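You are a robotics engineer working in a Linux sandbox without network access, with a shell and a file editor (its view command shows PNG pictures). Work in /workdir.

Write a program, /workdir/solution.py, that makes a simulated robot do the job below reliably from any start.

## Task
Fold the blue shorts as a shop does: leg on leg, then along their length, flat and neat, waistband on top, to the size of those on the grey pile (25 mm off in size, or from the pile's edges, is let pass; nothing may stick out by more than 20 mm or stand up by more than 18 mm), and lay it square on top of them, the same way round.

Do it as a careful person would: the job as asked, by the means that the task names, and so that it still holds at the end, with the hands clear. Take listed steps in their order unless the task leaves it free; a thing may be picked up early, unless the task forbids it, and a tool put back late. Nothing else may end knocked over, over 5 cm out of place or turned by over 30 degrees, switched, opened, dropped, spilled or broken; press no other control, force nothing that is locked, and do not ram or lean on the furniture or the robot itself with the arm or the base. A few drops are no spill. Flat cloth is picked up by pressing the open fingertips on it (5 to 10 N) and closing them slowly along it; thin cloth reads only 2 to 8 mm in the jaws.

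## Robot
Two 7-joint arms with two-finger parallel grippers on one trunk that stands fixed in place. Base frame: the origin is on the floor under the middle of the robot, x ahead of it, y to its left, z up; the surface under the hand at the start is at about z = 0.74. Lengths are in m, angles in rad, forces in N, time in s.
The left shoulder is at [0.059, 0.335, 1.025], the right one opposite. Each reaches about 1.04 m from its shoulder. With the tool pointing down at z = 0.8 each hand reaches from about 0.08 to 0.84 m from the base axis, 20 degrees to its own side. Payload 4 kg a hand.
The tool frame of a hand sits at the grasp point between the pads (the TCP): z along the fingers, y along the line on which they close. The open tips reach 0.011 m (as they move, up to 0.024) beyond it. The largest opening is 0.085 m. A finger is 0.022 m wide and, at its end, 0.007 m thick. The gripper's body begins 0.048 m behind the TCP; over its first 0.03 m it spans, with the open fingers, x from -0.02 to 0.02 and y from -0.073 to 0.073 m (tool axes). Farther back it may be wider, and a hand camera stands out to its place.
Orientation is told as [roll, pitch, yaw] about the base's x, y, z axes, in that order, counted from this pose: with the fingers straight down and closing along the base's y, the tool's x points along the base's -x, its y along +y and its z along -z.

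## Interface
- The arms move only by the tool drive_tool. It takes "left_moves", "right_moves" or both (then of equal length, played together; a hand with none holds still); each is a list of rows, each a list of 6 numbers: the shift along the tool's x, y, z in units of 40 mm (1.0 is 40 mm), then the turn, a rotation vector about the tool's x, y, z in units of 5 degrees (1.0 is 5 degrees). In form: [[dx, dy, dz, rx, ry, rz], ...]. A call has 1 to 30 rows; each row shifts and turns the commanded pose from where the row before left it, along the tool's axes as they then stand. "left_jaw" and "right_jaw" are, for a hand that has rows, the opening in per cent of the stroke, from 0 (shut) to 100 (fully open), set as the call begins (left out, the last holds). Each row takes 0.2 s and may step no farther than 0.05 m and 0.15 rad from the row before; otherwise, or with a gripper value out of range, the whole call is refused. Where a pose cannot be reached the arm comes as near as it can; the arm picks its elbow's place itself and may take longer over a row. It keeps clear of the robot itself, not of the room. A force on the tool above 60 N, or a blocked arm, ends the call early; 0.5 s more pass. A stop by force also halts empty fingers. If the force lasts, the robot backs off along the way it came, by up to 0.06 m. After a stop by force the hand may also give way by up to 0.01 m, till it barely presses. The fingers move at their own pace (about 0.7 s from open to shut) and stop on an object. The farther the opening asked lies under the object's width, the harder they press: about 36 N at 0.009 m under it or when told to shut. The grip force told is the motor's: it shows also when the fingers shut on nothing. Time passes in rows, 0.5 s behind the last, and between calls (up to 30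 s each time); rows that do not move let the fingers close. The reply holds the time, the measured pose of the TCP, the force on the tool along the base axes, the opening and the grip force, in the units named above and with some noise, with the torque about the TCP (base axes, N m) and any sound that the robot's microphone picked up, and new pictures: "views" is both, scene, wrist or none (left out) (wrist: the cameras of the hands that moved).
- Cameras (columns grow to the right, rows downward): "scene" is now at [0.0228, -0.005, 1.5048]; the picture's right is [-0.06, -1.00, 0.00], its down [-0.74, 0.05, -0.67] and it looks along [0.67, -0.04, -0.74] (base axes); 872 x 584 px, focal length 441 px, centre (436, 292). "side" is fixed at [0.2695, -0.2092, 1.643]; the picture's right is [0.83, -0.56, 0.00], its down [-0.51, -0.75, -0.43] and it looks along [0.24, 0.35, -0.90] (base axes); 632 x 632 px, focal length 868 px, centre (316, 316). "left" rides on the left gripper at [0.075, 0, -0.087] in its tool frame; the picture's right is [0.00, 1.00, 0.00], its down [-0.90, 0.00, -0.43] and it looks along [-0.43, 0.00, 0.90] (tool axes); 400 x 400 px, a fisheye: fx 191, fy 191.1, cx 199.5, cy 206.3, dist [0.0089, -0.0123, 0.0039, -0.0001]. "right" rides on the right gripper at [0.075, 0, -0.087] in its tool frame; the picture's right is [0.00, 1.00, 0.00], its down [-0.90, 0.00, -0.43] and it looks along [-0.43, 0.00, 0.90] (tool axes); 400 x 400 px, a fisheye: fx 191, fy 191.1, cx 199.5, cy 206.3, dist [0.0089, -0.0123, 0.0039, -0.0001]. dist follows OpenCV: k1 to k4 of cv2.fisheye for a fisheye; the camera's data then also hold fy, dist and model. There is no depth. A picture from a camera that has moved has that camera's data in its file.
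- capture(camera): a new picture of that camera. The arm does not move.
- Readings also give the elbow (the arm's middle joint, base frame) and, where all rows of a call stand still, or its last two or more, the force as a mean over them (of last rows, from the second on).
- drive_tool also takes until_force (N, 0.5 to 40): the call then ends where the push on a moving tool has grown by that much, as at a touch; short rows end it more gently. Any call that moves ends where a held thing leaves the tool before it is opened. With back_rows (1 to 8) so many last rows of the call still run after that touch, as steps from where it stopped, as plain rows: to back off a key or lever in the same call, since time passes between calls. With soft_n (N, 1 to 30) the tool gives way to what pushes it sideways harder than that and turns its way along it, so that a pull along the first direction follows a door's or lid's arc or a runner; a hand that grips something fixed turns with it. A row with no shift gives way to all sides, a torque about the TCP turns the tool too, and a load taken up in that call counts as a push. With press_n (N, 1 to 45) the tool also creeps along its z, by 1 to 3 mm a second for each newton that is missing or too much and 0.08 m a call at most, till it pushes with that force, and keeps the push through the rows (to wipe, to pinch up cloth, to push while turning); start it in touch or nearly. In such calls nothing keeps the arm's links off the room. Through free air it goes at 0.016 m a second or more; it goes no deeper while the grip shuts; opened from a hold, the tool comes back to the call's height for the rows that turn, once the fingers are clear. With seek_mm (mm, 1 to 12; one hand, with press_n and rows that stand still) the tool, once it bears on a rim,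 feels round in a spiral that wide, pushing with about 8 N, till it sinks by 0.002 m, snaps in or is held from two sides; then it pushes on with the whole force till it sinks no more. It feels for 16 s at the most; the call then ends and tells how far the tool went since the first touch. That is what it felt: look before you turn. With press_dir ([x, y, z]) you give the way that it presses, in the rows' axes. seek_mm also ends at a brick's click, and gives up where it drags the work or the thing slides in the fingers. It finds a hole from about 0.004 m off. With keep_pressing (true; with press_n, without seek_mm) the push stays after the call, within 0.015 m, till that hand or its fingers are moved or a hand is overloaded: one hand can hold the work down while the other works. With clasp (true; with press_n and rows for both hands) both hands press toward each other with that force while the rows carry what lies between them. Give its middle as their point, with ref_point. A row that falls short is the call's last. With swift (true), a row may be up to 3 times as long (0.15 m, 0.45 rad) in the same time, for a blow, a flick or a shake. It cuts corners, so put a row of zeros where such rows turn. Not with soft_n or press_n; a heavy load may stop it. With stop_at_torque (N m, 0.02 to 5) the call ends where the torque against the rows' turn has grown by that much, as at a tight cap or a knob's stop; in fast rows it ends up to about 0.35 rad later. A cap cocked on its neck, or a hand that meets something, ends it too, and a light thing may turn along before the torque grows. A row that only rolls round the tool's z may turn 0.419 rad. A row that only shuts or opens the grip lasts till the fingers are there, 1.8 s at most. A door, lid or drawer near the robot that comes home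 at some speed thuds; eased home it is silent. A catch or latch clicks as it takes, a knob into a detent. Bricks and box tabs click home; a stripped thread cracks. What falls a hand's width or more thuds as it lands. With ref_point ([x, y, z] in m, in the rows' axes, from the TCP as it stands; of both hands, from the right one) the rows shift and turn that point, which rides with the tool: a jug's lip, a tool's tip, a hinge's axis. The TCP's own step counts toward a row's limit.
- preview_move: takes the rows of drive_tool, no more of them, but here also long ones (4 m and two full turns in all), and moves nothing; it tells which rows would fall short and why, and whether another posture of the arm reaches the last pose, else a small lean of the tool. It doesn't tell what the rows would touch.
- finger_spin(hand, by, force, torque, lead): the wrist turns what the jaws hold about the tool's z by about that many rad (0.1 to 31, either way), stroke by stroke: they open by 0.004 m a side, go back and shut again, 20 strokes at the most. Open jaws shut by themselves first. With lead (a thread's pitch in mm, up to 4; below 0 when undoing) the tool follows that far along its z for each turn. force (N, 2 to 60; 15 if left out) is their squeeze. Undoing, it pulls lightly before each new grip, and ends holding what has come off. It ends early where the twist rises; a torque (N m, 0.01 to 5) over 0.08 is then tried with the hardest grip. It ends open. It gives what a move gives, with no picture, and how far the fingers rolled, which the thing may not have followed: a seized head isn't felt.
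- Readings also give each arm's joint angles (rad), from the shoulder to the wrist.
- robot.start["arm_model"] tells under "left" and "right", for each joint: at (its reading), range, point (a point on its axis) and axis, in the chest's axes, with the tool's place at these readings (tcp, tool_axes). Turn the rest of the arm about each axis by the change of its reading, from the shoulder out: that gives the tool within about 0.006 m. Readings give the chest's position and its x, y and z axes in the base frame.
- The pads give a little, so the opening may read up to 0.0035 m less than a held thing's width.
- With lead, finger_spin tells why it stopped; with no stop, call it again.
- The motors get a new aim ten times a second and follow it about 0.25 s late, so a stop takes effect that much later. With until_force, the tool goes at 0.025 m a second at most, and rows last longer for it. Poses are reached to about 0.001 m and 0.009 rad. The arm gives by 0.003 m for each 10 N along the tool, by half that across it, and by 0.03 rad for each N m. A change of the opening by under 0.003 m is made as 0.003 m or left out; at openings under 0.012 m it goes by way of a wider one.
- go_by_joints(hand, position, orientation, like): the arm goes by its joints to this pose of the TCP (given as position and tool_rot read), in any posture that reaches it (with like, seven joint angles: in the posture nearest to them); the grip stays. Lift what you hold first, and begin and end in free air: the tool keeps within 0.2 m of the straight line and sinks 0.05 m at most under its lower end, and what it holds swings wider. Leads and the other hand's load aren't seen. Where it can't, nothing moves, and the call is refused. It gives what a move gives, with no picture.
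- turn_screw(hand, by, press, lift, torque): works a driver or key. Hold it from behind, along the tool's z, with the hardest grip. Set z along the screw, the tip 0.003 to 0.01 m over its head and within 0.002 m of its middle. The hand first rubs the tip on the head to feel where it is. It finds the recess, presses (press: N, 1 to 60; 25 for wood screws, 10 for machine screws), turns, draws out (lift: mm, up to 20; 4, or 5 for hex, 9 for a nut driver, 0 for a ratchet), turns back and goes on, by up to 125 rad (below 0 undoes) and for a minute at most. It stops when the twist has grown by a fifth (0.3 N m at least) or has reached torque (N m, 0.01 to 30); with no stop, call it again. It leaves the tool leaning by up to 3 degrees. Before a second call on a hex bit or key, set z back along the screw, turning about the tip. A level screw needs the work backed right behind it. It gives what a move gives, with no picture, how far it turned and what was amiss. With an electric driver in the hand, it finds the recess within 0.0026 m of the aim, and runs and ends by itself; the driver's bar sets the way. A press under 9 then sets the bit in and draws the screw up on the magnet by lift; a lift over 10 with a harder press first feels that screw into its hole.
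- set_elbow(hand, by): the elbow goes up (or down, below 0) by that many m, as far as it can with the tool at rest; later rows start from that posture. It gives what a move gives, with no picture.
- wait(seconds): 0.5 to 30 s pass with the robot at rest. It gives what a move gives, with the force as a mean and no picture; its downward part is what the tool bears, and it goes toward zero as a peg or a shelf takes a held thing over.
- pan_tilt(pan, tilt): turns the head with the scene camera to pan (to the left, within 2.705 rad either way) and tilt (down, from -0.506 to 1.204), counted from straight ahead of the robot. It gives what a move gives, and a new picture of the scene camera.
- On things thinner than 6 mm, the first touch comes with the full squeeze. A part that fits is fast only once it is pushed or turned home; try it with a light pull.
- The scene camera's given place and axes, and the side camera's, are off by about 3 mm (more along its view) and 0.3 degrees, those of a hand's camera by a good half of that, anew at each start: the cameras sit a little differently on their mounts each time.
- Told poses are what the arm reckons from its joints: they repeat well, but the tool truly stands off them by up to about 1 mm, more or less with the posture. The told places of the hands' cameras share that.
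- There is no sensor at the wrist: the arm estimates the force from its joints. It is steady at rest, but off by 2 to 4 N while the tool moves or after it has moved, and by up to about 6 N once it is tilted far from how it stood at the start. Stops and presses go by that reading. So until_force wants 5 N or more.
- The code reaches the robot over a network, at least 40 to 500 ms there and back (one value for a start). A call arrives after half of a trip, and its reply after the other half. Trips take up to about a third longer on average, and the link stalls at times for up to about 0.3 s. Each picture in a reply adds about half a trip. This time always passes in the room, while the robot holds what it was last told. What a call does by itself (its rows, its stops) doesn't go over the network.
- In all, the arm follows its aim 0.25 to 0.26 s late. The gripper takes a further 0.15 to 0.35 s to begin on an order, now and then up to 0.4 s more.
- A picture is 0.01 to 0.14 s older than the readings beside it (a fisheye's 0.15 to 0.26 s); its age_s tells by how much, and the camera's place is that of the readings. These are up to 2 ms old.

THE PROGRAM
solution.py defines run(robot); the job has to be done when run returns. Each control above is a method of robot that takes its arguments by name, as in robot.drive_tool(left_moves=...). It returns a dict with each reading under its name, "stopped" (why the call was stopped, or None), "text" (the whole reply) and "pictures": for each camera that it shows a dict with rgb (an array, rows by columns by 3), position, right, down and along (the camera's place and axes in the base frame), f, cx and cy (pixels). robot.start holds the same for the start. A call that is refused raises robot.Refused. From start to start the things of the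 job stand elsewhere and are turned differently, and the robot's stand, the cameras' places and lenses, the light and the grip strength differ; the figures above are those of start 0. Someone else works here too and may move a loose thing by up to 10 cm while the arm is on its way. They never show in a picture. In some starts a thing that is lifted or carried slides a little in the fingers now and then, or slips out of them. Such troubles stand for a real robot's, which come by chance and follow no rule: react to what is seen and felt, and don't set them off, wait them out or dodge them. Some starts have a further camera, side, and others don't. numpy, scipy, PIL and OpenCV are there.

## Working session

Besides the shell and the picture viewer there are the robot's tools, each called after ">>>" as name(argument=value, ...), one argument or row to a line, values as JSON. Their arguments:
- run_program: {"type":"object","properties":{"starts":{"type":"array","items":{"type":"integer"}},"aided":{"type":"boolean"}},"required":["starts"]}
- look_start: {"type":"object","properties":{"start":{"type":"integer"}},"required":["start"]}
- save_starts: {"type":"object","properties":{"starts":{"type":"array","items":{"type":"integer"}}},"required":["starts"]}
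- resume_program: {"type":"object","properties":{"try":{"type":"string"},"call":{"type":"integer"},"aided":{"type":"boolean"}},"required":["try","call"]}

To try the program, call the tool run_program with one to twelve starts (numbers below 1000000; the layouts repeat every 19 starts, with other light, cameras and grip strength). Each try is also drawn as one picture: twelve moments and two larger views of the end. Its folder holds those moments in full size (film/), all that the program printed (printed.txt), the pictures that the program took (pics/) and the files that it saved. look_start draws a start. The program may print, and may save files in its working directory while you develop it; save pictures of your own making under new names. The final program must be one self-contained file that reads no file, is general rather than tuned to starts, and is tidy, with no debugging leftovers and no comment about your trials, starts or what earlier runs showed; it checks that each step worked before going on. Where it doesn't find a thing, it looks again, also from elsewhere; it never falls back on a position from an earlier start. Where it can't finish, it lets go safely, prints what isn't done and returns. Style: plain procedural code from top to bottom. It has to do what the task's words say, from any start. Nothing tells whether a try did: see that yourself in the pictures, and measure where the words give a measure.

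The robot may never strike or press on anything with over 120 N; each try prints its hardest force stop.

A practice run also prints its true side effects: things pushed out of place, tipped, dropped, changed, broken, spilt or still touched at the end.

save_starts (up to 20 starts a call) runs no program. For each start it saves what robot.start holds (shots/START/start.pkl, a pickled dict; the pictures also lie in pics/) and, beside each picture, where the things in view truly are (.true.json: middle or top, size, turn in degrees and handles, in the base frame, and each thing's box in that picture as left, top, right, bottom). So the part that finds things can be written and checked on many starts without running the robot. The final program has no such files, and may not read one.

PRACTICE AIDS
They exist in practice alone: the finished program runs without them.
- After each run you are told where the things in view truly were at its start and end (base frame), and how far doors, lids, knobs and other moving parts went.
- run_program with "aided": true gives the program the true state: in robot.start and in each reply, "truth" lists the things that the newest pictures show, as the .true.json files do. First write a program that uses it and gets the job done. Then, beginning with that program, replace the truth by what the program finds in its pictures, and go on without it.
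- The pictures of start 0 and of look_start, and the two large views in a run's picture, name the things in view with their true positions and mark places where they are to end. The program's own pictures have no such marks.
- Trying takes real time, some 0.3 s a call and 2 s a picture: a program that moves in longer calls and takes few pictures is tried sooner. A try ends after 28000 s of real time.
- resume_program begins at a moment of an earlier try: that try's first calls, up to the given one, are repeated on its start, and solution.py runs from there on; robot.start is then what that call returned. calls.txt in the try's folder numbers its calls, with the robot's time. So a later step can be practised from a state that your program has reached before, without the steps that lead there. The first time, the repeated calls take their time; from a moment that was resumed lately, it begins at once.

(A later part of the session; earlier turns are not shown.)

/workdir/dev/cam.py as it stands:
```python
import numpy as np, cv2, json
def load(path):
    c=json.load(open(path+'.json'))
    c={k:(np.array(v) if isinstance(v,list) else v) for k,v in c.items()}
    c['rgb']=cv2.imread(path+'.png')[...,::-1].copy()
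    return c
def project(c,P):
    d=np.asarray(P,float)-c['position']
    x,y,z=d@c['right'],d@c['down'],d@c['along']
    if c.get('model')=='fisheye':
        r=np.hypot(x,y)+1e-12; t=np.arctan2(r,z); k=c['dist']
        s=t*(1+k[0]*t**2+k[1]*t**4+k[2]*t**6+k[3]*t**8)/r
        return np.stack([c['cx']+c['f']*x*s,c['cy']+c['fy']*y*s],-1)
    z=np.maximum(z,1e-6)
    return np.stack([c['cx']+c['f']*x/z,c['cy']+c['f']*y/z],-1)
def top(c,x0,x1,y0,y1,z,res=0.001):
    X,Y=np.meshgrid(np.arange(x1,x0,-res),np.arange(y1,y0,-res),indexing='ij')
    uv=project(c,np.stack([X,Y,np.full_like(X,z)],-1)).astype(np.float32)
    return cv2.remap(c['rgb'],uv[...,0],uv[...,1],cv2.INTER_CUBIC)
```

View /workdir/dev/v.png

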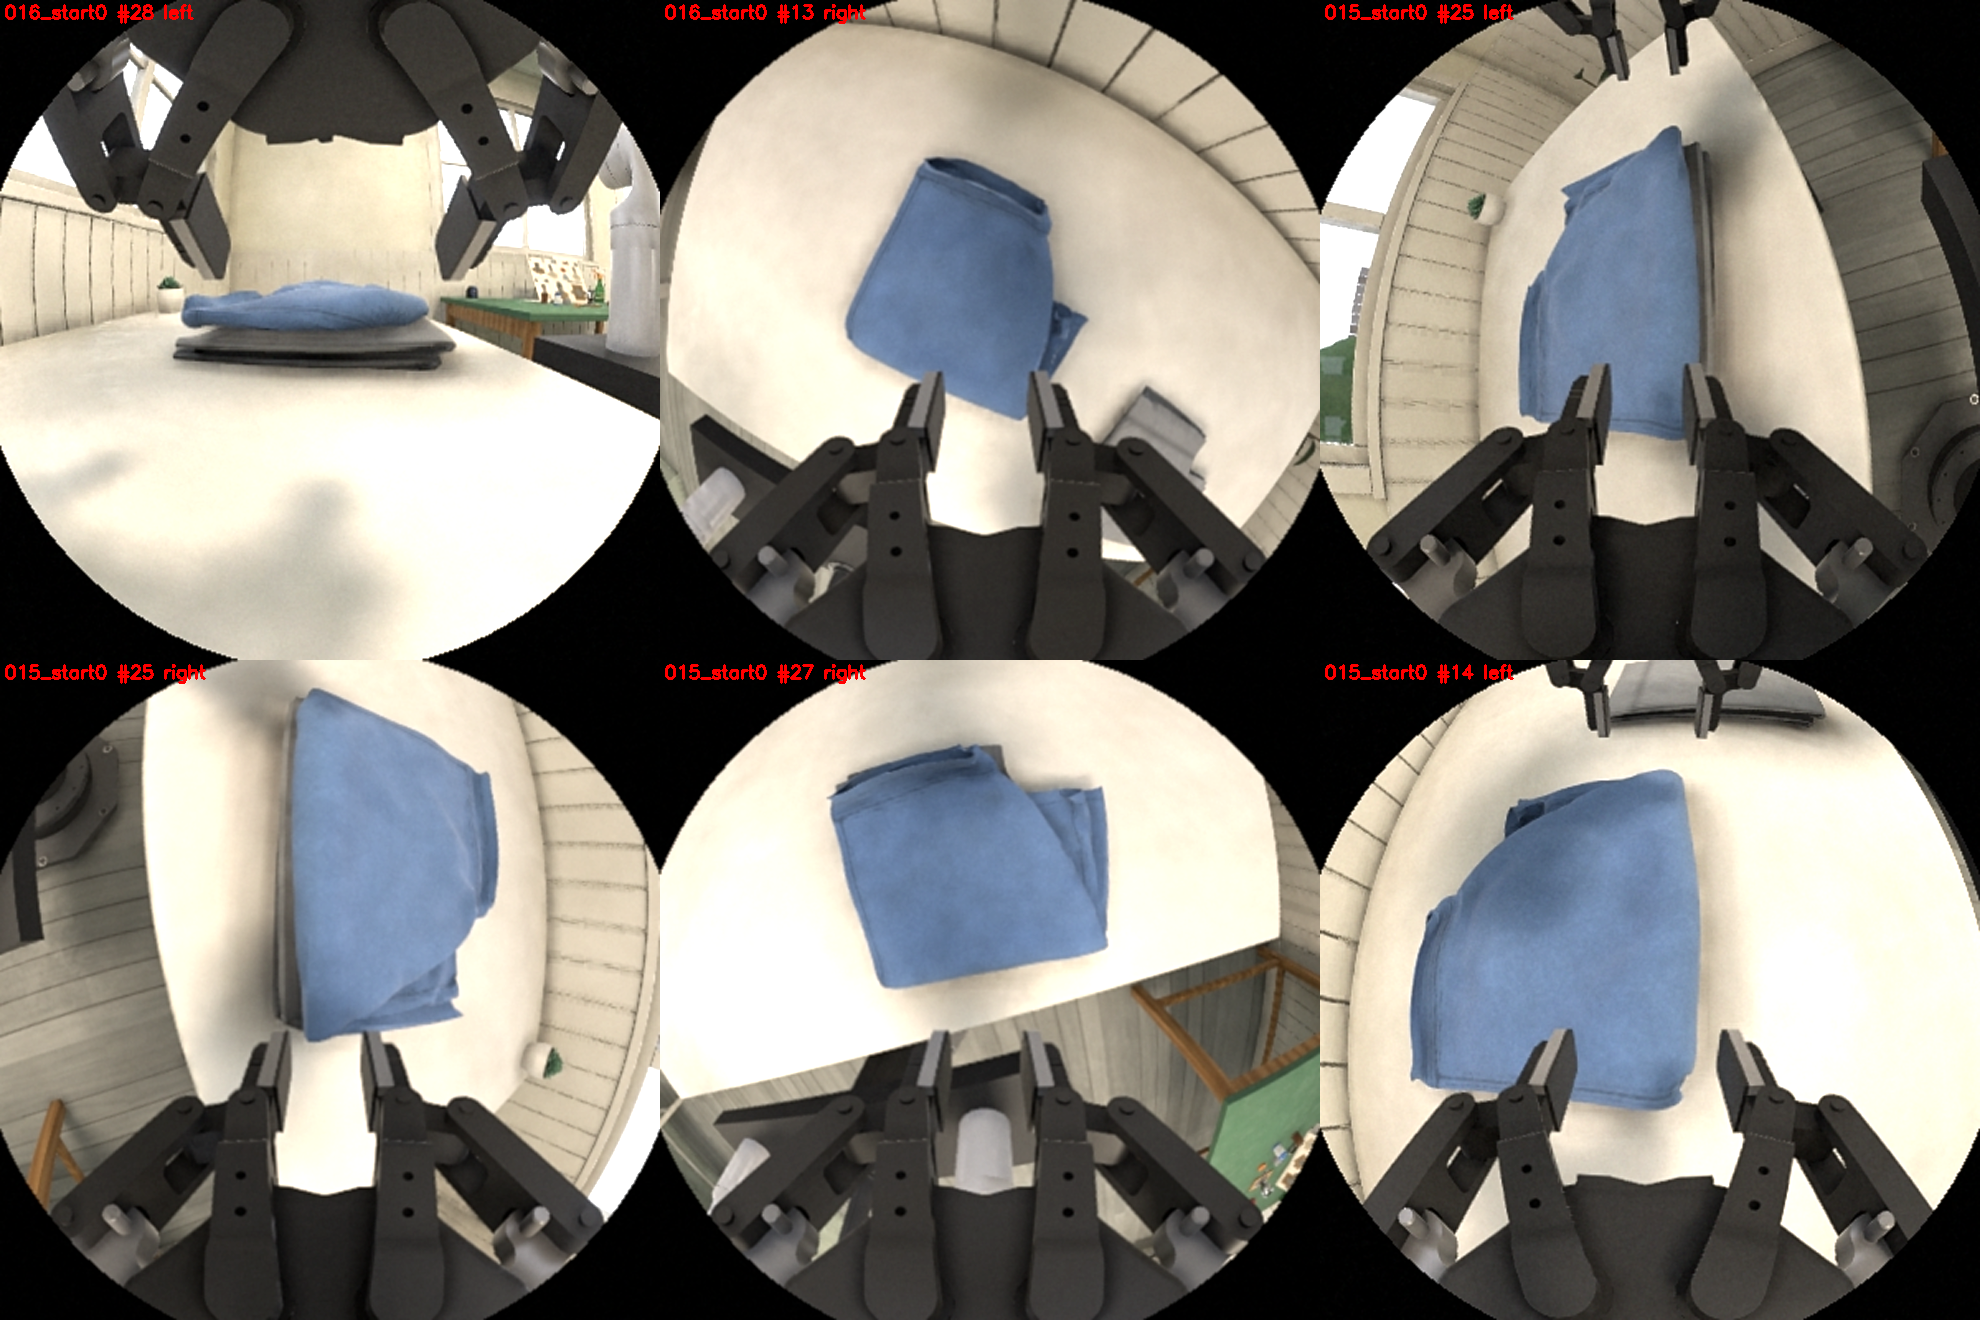

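```bash
cd /workdir; for s in 0 1 3 4 5 6 7 8 9 15 16 18; do echo "== $s"; grep -E "SETUP|STATE|FLAT|HALF|LOST|END" runs/009_start$s/log.txt | cut -c1-230; done; grep -n "def hang_and_lay" -A32 runs/009_start0/solution.py; grep -n "def yaw_for" -A12 runs/009_start0/solution.py; grep -n "^def pinch(" -A45 runs/009_start0/solution.py;  grep -n "^def let_go" -A14 runs/009_start0/solution.py
```

```text
== 0
[4| 18.1|  25] SETUP {'release': 0, 'swing': False, 'f1': 0, 'carry': 0, 'w': 0.04, 'inset': 0.012} {'a': np.float64(-0.008726646259971648), 'near': np.float64(0.2694975029929413), 'left': np.float64(0.5562723139085949), 'pile': n
[5| 19.2|  27] STATE None 0.043 [0.621, -0.046, 2.387] 0.38652855
[40|104.7|1150] STATE wide 0.174 [0.692, 0.157, 3.238] 0.90955555
[51|130.7|1377] STATE waist 0.21 [0.364, 0.086, -0.024] 0.9681772
[52|133.9|1380] FLAT [0.365, 0.081, 0.008] 0.75420386
[60|158.8|1666] HALF [0.369, 0.091, -0.004] 0.9250341
[66|175.7|1842] END Lost('stopped in row 5 (left hand): the arm was blocked (arm near the other arm); the commanded pose is now the measured one')
== 1
[4| 18.0|  24] SETUP {'release': 0, 'swing': True, 'f1': 2, 'carry': 0, 'w': 0.04, 'inset': 0.012} {'a': np.float64(0.0), 'near': np.float64(0.27130663351390727), 'left': np.float64(0.5449308231950967), 'pile': np.float64(-0.35908
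[5| 19.2|  28] STATE None 0.045 [0.621, -0.035, 2.514] 0.39036885
[49|123.9|1335] STATE wide 0.146 [0.664, 0.043, 3.223] 0.44341213
[60|148.0|1643] STATE wide 0.163 [0.718, 0.04, 3.104] 0.9936641
[71|171.4|1906] STATE waist 0.222 [0.355, 0.058, 0.013] 0.9908981
[72|174.9|1910] FLAT [0.362, 0.051, 0.049] 0.7796743
[90|218.6|2122] HALF [0.367, 0.081, 0.009] 0.5774863
== 3
[4| 19.8|  27] SETUP {'release': 2, 'swing': False, 'f1': 2, 'carry': 1, 'w': 0.04, 'inset': 0.012} {'a': np.float64(0.0), 'near': np.float64(0.27259226240539003), 'left': np.float64(0.34920504625735743), 'pile': np.float64(-0.563
[5| 21.2|  30] STATE None 0.048 [0.667, -0.218, 2.464] 0.37783772
[9| 34.0| 188] LOST missed
[12| 40.5| 257] STATE wide 0.051 [0.684, -0.235, 2.448] 0.39114836
[16| 49.7| 279] LOST missed
[19| 56.2| 304] STATE wide 0.051 [0.685, -0.236, 2.438] 0.39130417
[23| 65.1| 324] LOST missed
[26| 71.7| 342] STATE wide 0.051 [0.685, -0.235, 2.446] 0.39172712
[30| 80.8| 364] LOST missed
[33| 87.7| 385] STATE wide 0.051 [0.684, -0.235, 2.445] 0.39280948
[37| 96.5| 405] LOST missed
[40|103.2| 425] STATE wide 0.051 [0.684, -0.235, 2.448] 0.39351016
[44|111.9| 443] LOST missed
[47|119.2| 459] STATE wide 0.051 [0.684, -0.236, 2.441] 0.3911851
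[51|129.0| 476] LOST missed
[54|137.0| 493] STATE wide 0.051 [0.685, -0.235, 2.447] 0.39256194
[58|146.9| 514] LOST missed
== 4
[4| 18.3|  25] SETUP {'release': 1, 'swing': True, 'f1': 0, 'carry': 1, 'w': 0.036, 'inset': 0.02} {'a': np.float64(0.0), 'near': np.float64(0.22417586404430706), 'left': np.float64(0.48925147985487755), 'pile': np.float64(-0.3266
[5| 19.5|  27] STATE None 0.042 [0.625, 0.025, 3.087] 0.30924636
[31| 84.8| 912] STATE wide 0.121 [0.571, 0.051, 2.962] 0.45333973
[44|112.0|1166] STATE wide 0.165 [0.686, 0.071, 3.222] 0.91773254
[56|142.1|1481] STATE waist 0.217 [0.368, 0.045, 0.013] 0.9690719
[57|145.0|1485] FLAT [0.374, 0.059, -0.057] 0.765381
[66|168.1|1775] HALF [0.393, 0.031, 0.03] 0.8217845
[74|188.4|1975] END Lost('stopped in row 1 (left hand): the arm was blocked (arm near the other arm); the commanded pose is now the measured one')
== 5
[4| 19.9|  26] SETUP {'release': 1, 'swing': False, 'f1': 2, 'carry': 1, 'w': 0.036, 'inset': 0.02} {'a': np.float64(0.0), 'near': np.float64(0.37372867573846347), 'left': np.float64(0.3841062064387636), 'pile': np.float64(-0.3829
[5| 21.2|  28] STATE None 0.048 [0.78, -0.206, 2.681] 0.36316836
[31| 88.0| 874] STATE wide 0.174 [0.833, 0.043, 3.281] 0.9939773
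[43|115.9|1139] STATE waist 0.22 [0.428, -0.008, 0.05] 0.94901675
[44|119.6|1143] FLAT [0.437, -0.024, 0.105] 0.772263
[66|174.5|1688] HALF [0.446, 0.06, -0.153] 0.68775713
== 6
[4| 18.4|  25] SETUP {'release': 1, 'swing': True, 'f1': 1, 'carry': 0, 'w': 0.05, 'inset': 0.02} {'a': np.float64(0.0), 'near': np.float64(0.2264576659038876), 'left': np.float64(0.3897257525083583), 'pile': np.float64(-0.3447986
[5| 19.6|  28] STATE None 0.045 [0.556, -0.292, 3.235] 0.32859635
[31| 86.0| 925] STATE wide 0.135 [0.63, 0.102, 3.319] 0.47692537
[41|109.2|1174] STATE wide 0.163 [0.694, 0.034, 3.167] 0.99652505
[53|135.1|1432] STATE waist 0.219 [0.366, 0.02, 0.016] 0.9972245
[54|138.0|1437] FLAT [0.374, 0.033, -0.045] 0.77393377
[74|180.6|1945] HALF [0.38, -0.047, 0.473] 0.41854635
== 7
[4| 18.6|  27] SETUP {'release': 2, 'swing': False, 'f1': 0, 'carry': 2, 'w': 0.05, 'inset': 0.02} {'a': np.float64(0.0), 'near': np.float64(0.22341444256003395), 'left': np.float64(0.5932441310363282), 'pile': np.float64(-0.32671
[5| 19.9|  29] STATE None 0.045 [0.642, -0.052, 2.503] 0.38895637
[41|103.5|1178] STATE wide 0.138 [0.572, 0.202, 3.533] 0.94477886
[41|103.5|1178] LOST out of reach
[44|107.1|1183] STATE hems 0.138 [0.572, 0.202, 3.533] 0.9449301
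[71|172.1|1966] STATE wide 0.149 [0.654, 0.116, 3.313] 0.9670872
[82|202.2|2148] STATE waist 0.211 [0.352, 0.055, -0.045] 0.9956687
[83|205.1|2151] FLAT [0.355, 0.051, -0.021] 0.7747949
[91|230.0|2277] HALF [0.351, 0.06, 0.009] 0.89113057
== 8
[4| 19.9|  28] SETUP {'release': 0, 'swing': True, 'f1': 0, 'carry': 1, 'w': 0.05, 'inset': 0.02} {'a': np.float64(-0.008726646259971648), 'near': np.float64(0.31436907575855444), 'left': np.float64(0.6883802631106156), 'pile': np
[5| 21.3|  30] STATE None 0.044 [0.631, 0.289, 3.353] 0.31264278
[31| 88.1| 899] STATE wide 0.11 [0.569, 0.06, 2.714] 0.687971
[38|107.6|1095] LOST stopped in row 3 (left hand): the held thing left the tool; the commanded pose is now the measured one
[45|124.7|1200] STATE hems 0.085 [0.93, 0.052, 2.531] 0.3863312
[71|189.1|1956] STATE wide 0.139 [0.671, 0.113, 3.069] 0.48492607
== 9
== 15
[4| 16.9|  23] SETUP {'release': 2, 'swing': True, 'f1': 1, 'carry': 0, 'w': 0.036, 'inset': 0.02} {'a': np.float64(0.0), 'near': np.float64(0.32240385732542964), 'left': np.float64(0.5956377367259194), 'pile': np.float64(-0.30521
[5| 17.8|  26] STATE None 0.035 [0.618, 0.15, 3.362] 0.28528383
[32| 78.5| 864] STATE wide 0.098 [0.561, 0.018, 2.873] 0.5300996
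[56|135.1|1521] LOST stopped in row 7 (right hand): the held thing left the tool; the commanded pose is now the measured one
[61|144.4|1639] STATE wide 0.049 [0.766, 0.063, 3.461] 0.41786426
[65|151.0|1648] LOST missed
[68|156.3|1656] STATE wide 0.05 [0.773, 0.003, 3.162] 0.42353642
[72|164.2|1664] LOST missed
[75|170.4|1673] STATE wide 0.05 [0.773, 0.003, 3.16] 0.42138407
[79|177.5|1682] LOST missed
[82|183.5|1690] STATE wide 0.05 [0.773, 0.003, 3.161] 0.4222465
[86|190.7|1699] LOST missed
== 16
[4| 19.2|  26] SETUP {'release': 1, 'swing': False, 'f1': 1, 'carry': 2, 'w': 0.04, 'inset': 0.012} {'a': np.float64(0.0), 'near': np.float64(0.31804460841857796), 'left': np.float64(0.4458388395103118), 'pile': np.float64(-0.3650
[5| 20.2|  28] STATE None 0.048 [0.712, -0.29, 2.912] 0.333077
[50|121.8|1310] STATE wide 0.121 [0.589, 0.025, 3.558] 0.49017859
[62|144.4|1626] STATE wide 0.081 [0.529, 0.037, 3.35] 0.5306186
== 18
[4| 18.9|  24] SETUP {'release': 0, 'swing': False, 'f1': 1, 'carry': 2, 'w': 0.036, 'inset': 0.02} {'a': np.float64(0.0), 'near': np.float64(0.37591157894737237), 'left': np.float64(0.486766484210525), 'pile': np.float64(-0.288),
[5| 20.2|  28] STATE None 0.048 [0.696, -0.067, 2.668] 0.38262513
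[31| 87.6| 892] STATE wide 0.178 [0.848, 0.094, 3.127] 0.9839987
[35| 95.5| 939] LOST missed
[38|103.5| 996] STATE None 0.177 [0.851, 0.091, 3.119] 0.9951545
[49|129.3|1236] STATE waist 0.224 [0.423, 0.088, 0.031] 0.9608619
[50|132.3|1240] FLAT [0.427, 0.084, 0.05] 0.7592994
[68|173.7|1644] HALF [0.489, 0.069, 0.271] 0.53044164
334:def hang_and_lay(robot, ends, trail, length, yaws=None, widest=0, base=ZT, tilt={}, low=0.02, swing=False, extra=0.12):
335-    hands = list(ends)
336-    start, yaw0 = {h: tip(h) for h in hands}, {h: CMD[h][5] for h in hands}
337-    yaws = yaws or yaw0
338-    half = {h: (yaw0[h] + yaws[h]) / 2 for h in hands}
339-    high = base + length + 0.04
340-    travel = length + extra
341-    while travel > 0.6 * length and any(np.linalg.norm([*(ends[h] + trail * travel), high] - SHOULDER[h]) > 0.95 for h in hands): travel -= 0.02
342-    hang = lambda h: np.array([*(ends[h] + trail * travel), high])
343-    def rise(h, s):
344-        return start[h] + (hang(h) - start[h]) * [s ** 1.5, s ** 1.5, min(1, 1.15 * s)], yaw0[h] + (half[h] - yaw0[h]) * s
345-    move(robot, path(hands, rise, np.linspace(0.05, 1, 9)), speed=[0.12, 0.24] + [0.33] * 7, hold=2)
346-    while widest and tension() < 5 and np.linalg.norm(ends['left'] - ends['right']) < widest - 0.005:
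347-        d = ends['left'] - ends['right']
348-        ends = {h: ends[h] + SIDE[h] * unit(d) * min(0.03, widest - np.linalg.norm(d)) / 2 for h in hands}
349-        move(robot, {h: hand_pose(h, hang(h), half[h]) for h in hands}, hold=2)
350-    if S.get('close'): truth(note(robot.capture(camera='scene')))
351-    def sink(h, s):
352-        z = base + low + (high - base - low) * (1 - s) ** 1.35
353-        return [*(ends[h] + trail * travel * (1 - s)), z], half[h] + (yaws[h] - half[h]) * s, np.array(tilt.get(h, (0., 0.))) * s
354-    if not swing: return move(robot, path(hands, sink, np.linspace(0.1, 1, 10)), speed=[0.24] * 9 + [0.15])
355-    back = lambda h, s: (hang(h) - [*(trail * 0.22 * s), 0], half[h])
356-    a, b, c = path(hands, back, [0.5, 1]), path(hands, back, [0.5, 0]), path(hands, sink, np.linspace(0.1, 1, 10))
357-    return move(robot, {h: a[h] + b[h] + c[h] for h in hands}, speed=[0.37] * 2 + [0.45] * 2 + [0.55] * 5 + [0.4, 0.3, 0.24, 0.24, 0.15])
358-
359-def recover(robot):
360-    for h in list(HELD):
361-        if S[h + '_gripper_width'] < 0.0008: del HELD[h]
362-    if HELD and max(CMD[h][2] for h in HELD) > ZT + 0.1:
363-        free = {h: [resting(h)] for h in HANDS if h not in HELD}
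364-        if free: move(robot, free, speed=0.45)
365-        shift = spot(W['near'] + 0.15, W['mid']) - np.mean([tip(h)[:2] for h in HELD], axis=0)
366-        move(robot, {h: [hand_pose(h, [*(tip(h)[:2] + shift * k), z], CMD[h][5]) for k, z in ((0.5, tip(h)[2]), (1, ZT + 0.07))] for h in HELD})
313:def yaw_for(h, out, flip=False):
314-    return CMD[h][5] + wrap(out + np.pi * flip - HELD[h] - CMD[h][5])
315-
316-def let_go(robot, w=0.04, press=0, hands=None):
317-    hands = hands or list(HELD)
318-    for h in hands: HELD.pop(h, None)
319-    if press:
320-        send(robot, still(hands, 2), press_n=press)
321-        send(robot, still(hands), press_n=press, **jaws(hands, w))
322-    else:
323-        send(robot, still(hands), **jaws(hands, w))
324-    back = lambda h: CMD[h] + np.array([*(-0.04 * frame(CMD[h])[:, 2]), 0, 0, 0])
325-    return move(robot, {h: [back(h), up(back(h), 0.05)] for h in hands}, **({'views': 'wrist'} if S.get('close') else {}))
297:def pinch(robot, jobs, w=0.04, inset=0.016, z=ZT + 0.003, force=7, yaws={}, across=False):
298-    def poses(at):
299-        return {h: pinch_pose(h, at[h] - inset * heading(out), z + 0.002, out + across * np.pi / 2, w, yaws.get(h)) for h, (_, out, _) in jobs.items()}
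300-    at = {h: job[0] for h, job in jobs.items()}
301-    r = move(robot, {h: up(q, 0.085) for h, q in poses(at).items()}, speed=0.45, hold=1, views='wrist', **jaws(jobs, w))
302-    if S['short']: raise Lost('out of reach')
303-    at = {h: refine(r['pictures'][h], p, out, z + 0.002, kind) if kind else p for h, (p, out, kind) in jobs.items()}
304-    say('pinch', *[(h, np.round(jobs[h][0], 3).tolist(), np.round(at[h], 3).tolist()) for h in jobs])
305-    move(robot, {h: [up(q, 0.04), up(q, 0.012), q] for h, q in poses(at).items()}, speed=[0.24, 0.2, 0.08])
306-    send(robot, still(jobs, 2), press_n=force)
307-    r = send(robot, still(jobs), press_n=force, **jaws(jobs, 0), **({'views': 'wrist'} if S.get('close') else {}))
308-    for h in jobs:
309-        if r[h + '_gripper_width'] > 0.0008: HELD[h] = jobs[h][1] - CMD[h][5]
310-    if any(h not in HELD for h in jobs): raise Lost('missed')
311-    return at
312-
313-def yaw_for(h, out, flip=False):
314-    return CMD[h][5] + wrap(out + np.pi * flip - HELD[h] - CMD[h][5])
315-
316-def let_go(robot, w=0.04, press=0, hands=None):
317-    hands = hands or list(HELD)
318-    for h in hands: HELD.pop(h, None)
319-    if press:
320-        send(robot, still(hands, 2), press_n=press)
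321-        send(robot, still(hands), press_n=press, **jaws(hands, w))
322-    else:
323-        send(robot, still(hands), **jaws(hands, w))
324-    back = lambda h: CMD[h] + np.array([*(-0.04 * frame(CMD[h])[:, 2]), 0, 0, 0])
325-    return move(robot, {h: [back(h), up(back(h), 0.05)] for h in hands}, **({'views': 'wrist'} if S.get('close') else {}))
326-
327-def path(hands, f, ss):
328-    return {h: [hand_pose(h, *f(h, s)) for s in ss] for h in hands}
329-
330-def tension():
331-    d = unit(tip('left') - tip('right'))
332-    return (np.array(S['right_force']) - S['left_force']) @ d / 2
333-
334-def hang_and_lay(robot, ends, trail, length, yaws=None, widest=0, base=ZT, tilt={}, low=0.02, swing=False, extra=0.12):
335-    hands = list(ends)
336-    start, yaw0 = {h: tip(h) for h in hands}, {h: CMD[h][5] for h in hands}
337-    yaws = yaws or yaw0
338-    half = {h: (yaw0[h] + yaws[h]) / 2 for h in hands}
339-    high = base + length + 0.04
340-    travel = length + extra
341-    while travel > 0.6 * length and any(np.linalg.norm([*(ends[h] + trail * travel), high] - SHOULDER[h]) > 0.95 for h in hands): travel -= 0.02
342-    hang = lambda h: np.array([*(ends[h] + trail * travel), high])
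316:def let_go(robot, w=0.04, press=0, hands=None):
317-    hands = hands or list(HELD)
318-    for h in hands: HELD.pop(h, None)
319-    if press:
320-        send(robot, still(hands, 2), press_n=press)
321-        send(robot, still(hands), press_n=press, **jaws(hands, w))
322-    else:
323-        send(robot, still(hands), **jaws(hands, w))
324-    back = lambda h: CMD[h] + np.array([*(-0.04 * frame(CMD[h])[:, 2]), 0, 0, 0])
325-    return move(robot, {h: [back(h), up(back(h), 0.05)] for h in hands}, **({'views': 'wrist'} if S.get('close') else {}))
326-
327-def path(hands, f, ss):
328-    return {h: [hand_pose(h, *f(h, s)) for s in ss] for h in hands}
329-
330-def tension():
```

```bash
cd /workdir; PX=400 COLS=4 HALF=0.36 python3 dev/stage.py 009 "STATE waist" scene 0; cp dev/v.png dev/v2.png; PX=400 COLS=3 HALF=0.3 OUT=dev/m1.png python3 dev/stage.py 009 "HALF" scene 0 0,4,7; python3 -c "
import cv2,numpy as np
a=cv2.imread('dev/v2.png');b=cv2.imread('dev/m1.png');b=np.hstack([b,np.zeros((400,a.shape[1]-b.shape[1],3),np.uint8)]);cv2.imwrite('dev/v.png',np.vstack([a,b]))"; for s in 0 4 7; do grep -B3 -E "STATE waist|HALF" runs/009_start$s/log.txt | grep TRUTH | cut -c1-250; done; sed -n '/\[41|/,/\[60|/p' runs/009_start0/log.txt | grep -v -E "TRUTH|PIC" | cut -c1-250
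```

```text
[50|127.2|1372]    TRUTH 0.771 0.89 [[0.834, 0.335, 0.741], [0.812, -0.219, 0.746], [0.371, -0.059, 0.762], [0.383, 0.229, 0.752]] [0.389, 0.084, 0.759]
[51|130.7|1377]    TRUTH 0.771 0.89 [[0.834, 0.335, 0.741], [0.812, -0.219, 0.746], [0.371, -0.059, 0.762], [0.383, 0.229, 0.752]] [0.389, 0.084, 0.759]
[59|154.7|1654]    TRUTH 0.777 0.47 [[0.789, -0.185, 0.755], [0.809, -0.224, 0.742], [0.365, -0.056, 0.76], [0.38, -0.064, 0.758]] [0.391, 0.081, 0.746]
[60|158.8|1666]    TRUTH 0.777 0.47 [[0.789, -0.185, 0.755], [0.809, -0.224, 0.742], [0.365, -0.056, 0.76], [0.38, -0.064, 0.758]] [0.391, 0.081, 0.746]
[55|138.3|1472]    TRUTH 0.771 0.92 [[0.822, 0.342, 0.741], [0.831, -0.228, 0.749], [0.382, -0.098, 0.752], [0.381, 0.202, 0.757]] [0.38, 0.062, 0.749]
[56|142.1|1480]    TRUTH 0.771 0.92 [[0.822, 0.342, 0.741], [0.831, -0.228, 0.749], [0.382, -0.098, 0.752], [0.381, 0.202, 0.757]] [0.38, 0.062, 0.749]
[65|164.5|1769]    TRUTH 0.782 0.45 [[0.794, -0.214, 0.751], [0.827, -0.235, 0.746], [0.376, -0.099, 0.756], [0.394, -0.103, 0.775]] [0.383, 0.034, 0.761]
[66|168.1|1775]    TRUTH 0.782 0.45 [[0.794, -0.214, 0.751], [0.827, -0.235, 0.746], [0.376, -0.099, 0.756], [0.394, -0.103, 0.775]] [0.383, 0.034, 0.761]
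[81|198.2|2142]    TRUTH 0.769 0.88 [[0.813, 0.321, 0.757], [0.725, -0.184, 0.753], [0.355, -0.106, 0.749], [0.37, 0.21, 0.751]] [0.371, 0.048, 0.756]
[82|202.2|2148]    TRUTH 0.769 0.88 [[0.813, 0.321, 0.757], [0.725, -0.184, 0.753], [0.355, -0.106, 0.749], [0.37, 0.21, 0.751]] [0.371, 0.048, 0.756]
[90|226.0|2268]    TRUTH 0.789 0.45 [[0.718, -0.192, 0.788], [0.724, -0.172, 0.742], [0.356, -0.096, 0.748], [0.359, -0.099, 0.767]] [0.365, 0.051, 0.745]
[91|230.0|2277]    TRUTH 0.789 0.45 [[0.718, -0.191, 0.788], [0.724, -0.172, 0.742], [0.356, -0.096, 0.748], [0.359, -0.099, 0.767]] [0.365, 0.051, 0.745]
[41|108.5|1156]   drive 9 left_ja=47 right_j=47 swift=True views=wrist  ('l', [0.676, 0.29, 0.852, -0.0, 0.0, -0.689], [-2.0, 0.6, -0.9], 0.0405, [-0.3, -1.0, 0.2]) ('r', [0.715, 0.011, 0.854, 0.102, 0.123, 0.881], [0.6, -1.6, -0.9], 0.0396, [0.3, -0
[41|108.5|1156] pinch ('left', [0.683, 0.3], [0.669, 0.292]) ('right', [0.721, -0.001], [0.696, -0.02])
[42|110.0|1164]   drive 3   ('l', [0.662, 0.283, 0.767, -0.0, 0.0, -0.689], [0.4, 1.5, 3.3], 0.0407, [-0.3, -0.9, 0.1]) ('r', [0.687, -0.011, 0.768, 0.025, 0.031, 0.881], [1.2, -1.6, 4.2], 0.04, [0.2, -0.9, 0.1])
[43|111.1|1176]   drive 2 press_n=7  ('l', [0.661, 0.285, 0.765, -0.004, 0.003, -0.686], [0.0, 1.5, 5.6], 0.0407, [-0.3, -0.9, 0.1]) ('r', [0.687, -0.012, 0.765, 0.021, 0.037, 0.878], [0.7, -1.2, 5.4], 0.04, [0.2, -0.9, 0.1])
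[44|113.9|1209]   drive 1 press_n=7 left_ja=0 right_j=0 views=wrist  ('l', [0.662, 0.283, 0.767, -0.008, 0.005, -0.686], [-1.5, -0.2, 6.4], 0.0036, [-0.3, -0.9, 0.1]) ('r', [0.686, -0.01, 0.767, 0.025, 0.037, 0.883], [0.0, 1.0, 6.6], 0.0043, [0.2, -0
[45|117.5|1258]   drive 14 swift=True  ('l', [0.917, 0.223, 1.222, 1.041, -0.135, -1.523], [0.0, -4.2, -3.1], 0.0036, [-0.2, -1.1, 1.0]) ('r', [0.915, -0.065, 1.22, 1.087, 0.344, 1.616], [-2.2, 0.3, -3.0], 0.0041, [0.0, -1.0, 0.9])
[46|118.7|1273]   drive 3   ('l', [0.918, 0.238, 1.223, 1.014, -0.114, -1.523], [-0.5, -6.6, -2.4], 0.0036, [-0.2, -1.1, 1.0]) ('r', [0.914, -0.079, 1.22, 1.092, 0.327, 1.616], [-1.0, 4.5, -2.2], 0.0041, [0.0, -1.0, 0.9])
[48|123.4|1338]   drive 19   ('l', [0.389, 0.24, 0.786, -0.029, 0.008, -2.361], [0.2, -7.3, -0.4], 0.0036, [-0.5, -1.2, 1.0]) ('r', [0.385, -0.068, 0.786, 0.0, 0.0, 2.349], [2.9, 6.0, 0.3], 0.0041, [0.0, -1.1, 0.7])
[49|126.1|1362]   drive 1 left_ja=47 right_j=47  ('l', [0.389, 0.24, 0.786, -0.029, 0.008, -2.361], [-2.0, 0.3, -0.6], 0.0405, [-0.5, -1.2, 1.0]) ('r', [0.385, -0.068, 0.786, 0.0, 0.0, 2.349], [0.5, -0.4, -1.8], 0.04, [0.0, -1.1, 0.7])
[50|127.2|1372]   drive 2 views=wrist  ('l', [0.39, 0.24, 0.876, -0.029, 0.008, -2.361], [-1.3, 0.9, -1.1], 0.0405, [-0.6, -1.4, 1.1]) ('r', [0.385, -0.068, 0.876, 0.0, 0.0, 2.349], [0.7, -0.4, -0.6], 0.04, [-0.1, -1.3, 0.8])
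[51|130.7|1377]   drive 10 swift=True views=scene  ('l', [0.38, 0.57, 1.08, 0.0, 0.0, 0.0], [-0.7, 0.1, -1.1], 0.0405, [-1.4, -1.1, 0.3]) ('r', [0.38, -0.57, 1.08, 0.0, 0.0, 0.0], [1.4, -1.2, -0.7], 0.04, [-1.4, -1.2, 0.2])
[51|130.7|1377] STATE waist 0.21 [0.364, 0.086, -0.024] 0.9681772
[52|133.9|1380]   drive 8 swift=True views=wrist  ('l', [0.635, 0.071, 1.103, 0.273, -0.125, -0.431], [-1.3, -2.3, -1.0], 0.0405, [0.0, -1.0, -0.3])
[52|133.9|1380] FLAT [0.365, 0.081, 0.008] 0.75420386
[53|138.3|1387]   drive 11 left_ja=47 right_j=47 swift=True views=wrist  ('l', [0.842, 0.34, 0.855, 0.315, -0.246, -0.663], [-0.2, -0.2, -0.9], 0.0405, [-0.3, -1.0, 0.5]) ('r', [0.382, 0.244, 0.852, -0.0, -0.0, 0.793], [0.7, -0.2, -0.1], 0.04, [0.8, 
[53|138.3|1387] pinch ('left', [0.848, 0.35], [0.831, 0.34]) ('right', [0.373, 0.252], [0.366, 0.244])
[54|139.9|1392]   drive 3   ('l', [0.827, 0.329, 0.77, 0.252, -0.197, -0.663], [-0.9, 0.0, 1.0], 0.0407, [-0.3, -0.9, 0.5]) ('r', [0.375, 0.236, 0.767, -0.0, -0.0, 0.793], [1.2, 0.4, 4.9], 0.0405, [0.8, -0.8, -0.7])
[55|140.9|1399]   drive 2 press_n=7  ('l', [0.826, 0.33, 0.766, 0.258, -0.195, -0.663], [-1.7, 0.2, 5.0], 0.0407, [-0.3, -0.9, 0.5]) ('r', [0.376, 0.234, 0.765, 0.003, 0.0, 0.793], [0.1, 0.5, 5.8], 0.04, [0.8, -0.8, -0.7])
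[56|146.6|1502]   drive 1 press_n=7 left_ja=0 right_j=0 views=wrist  ('l', [0.826, 0.327, 0.768, 0.258, -0.2, -0.66], [-1.6, -2.0, 7.5], 0.0043, [-0.3, -0.9, 0.5]) ('r', [0.378, 0.234, 0.767, 0.0, -0.006, 0.791], [1.1, -1.5, 6.7], 0.0036, [0.8, -0.8,
[57|152.0|1603]   drive 19   ('l', [0.781, -0.181, 0.781, 0.537, -0.384, 0.682], [0.7, -2.8, 0.3], 0.0024, [0.5, -0.5, -1.6]) ('r', [0.397, -0.051, 0.786, 0.0, 0.0, -0.78], [-1.1, -0.1, 1.3], 0.0032, [0.4, -0.5, -2.0])
[58|153.5|1630]   drive 1 left_ja=47 right_j=47  ('l', [0.781, -0.181, 0.781, 0.537, -0.384, 0.682], [1.5, -1.6, 0.8], 0.0412, [0.5, -0.5, -1.6]) ('r', [0.397, -0.051, 0.786, 0.0, 0.0, -0.78], [-0.9, 0.2, 1.1], 0.0405, [0.4, -0.5, -2.0])
[59|154.7|1654]   drive 2 views=wrist  ('l', [0.761, -0.167, 0.863, 0.537, -0.384, 0.682], [0.6, -1.0, -0.1], 0.0407, [0.4, -0.6, -1.7]) ('r', [0.397, -0.051, 0.876, 0.0, 0.0, -0.78], [1.6, -1.0, -1.2], 0.0405, [0.3, -0.6, -1.9])
[60|158.8|1666]   drive 10 swift=True views=scene  ('l', [0.38, 0.57, 1.08, 0.0, 0.0, 0.0], [-0.3, 0.5, -0.8], 0.0405, [-1.5, -1.4, 0.1]) ('r', [0.38, -0.57, 1.08, 0.0, 0.0, 0.0], [0.8, -0.7, 0.4], 0.0405, [-1.2, -0.7, 0.5])
```

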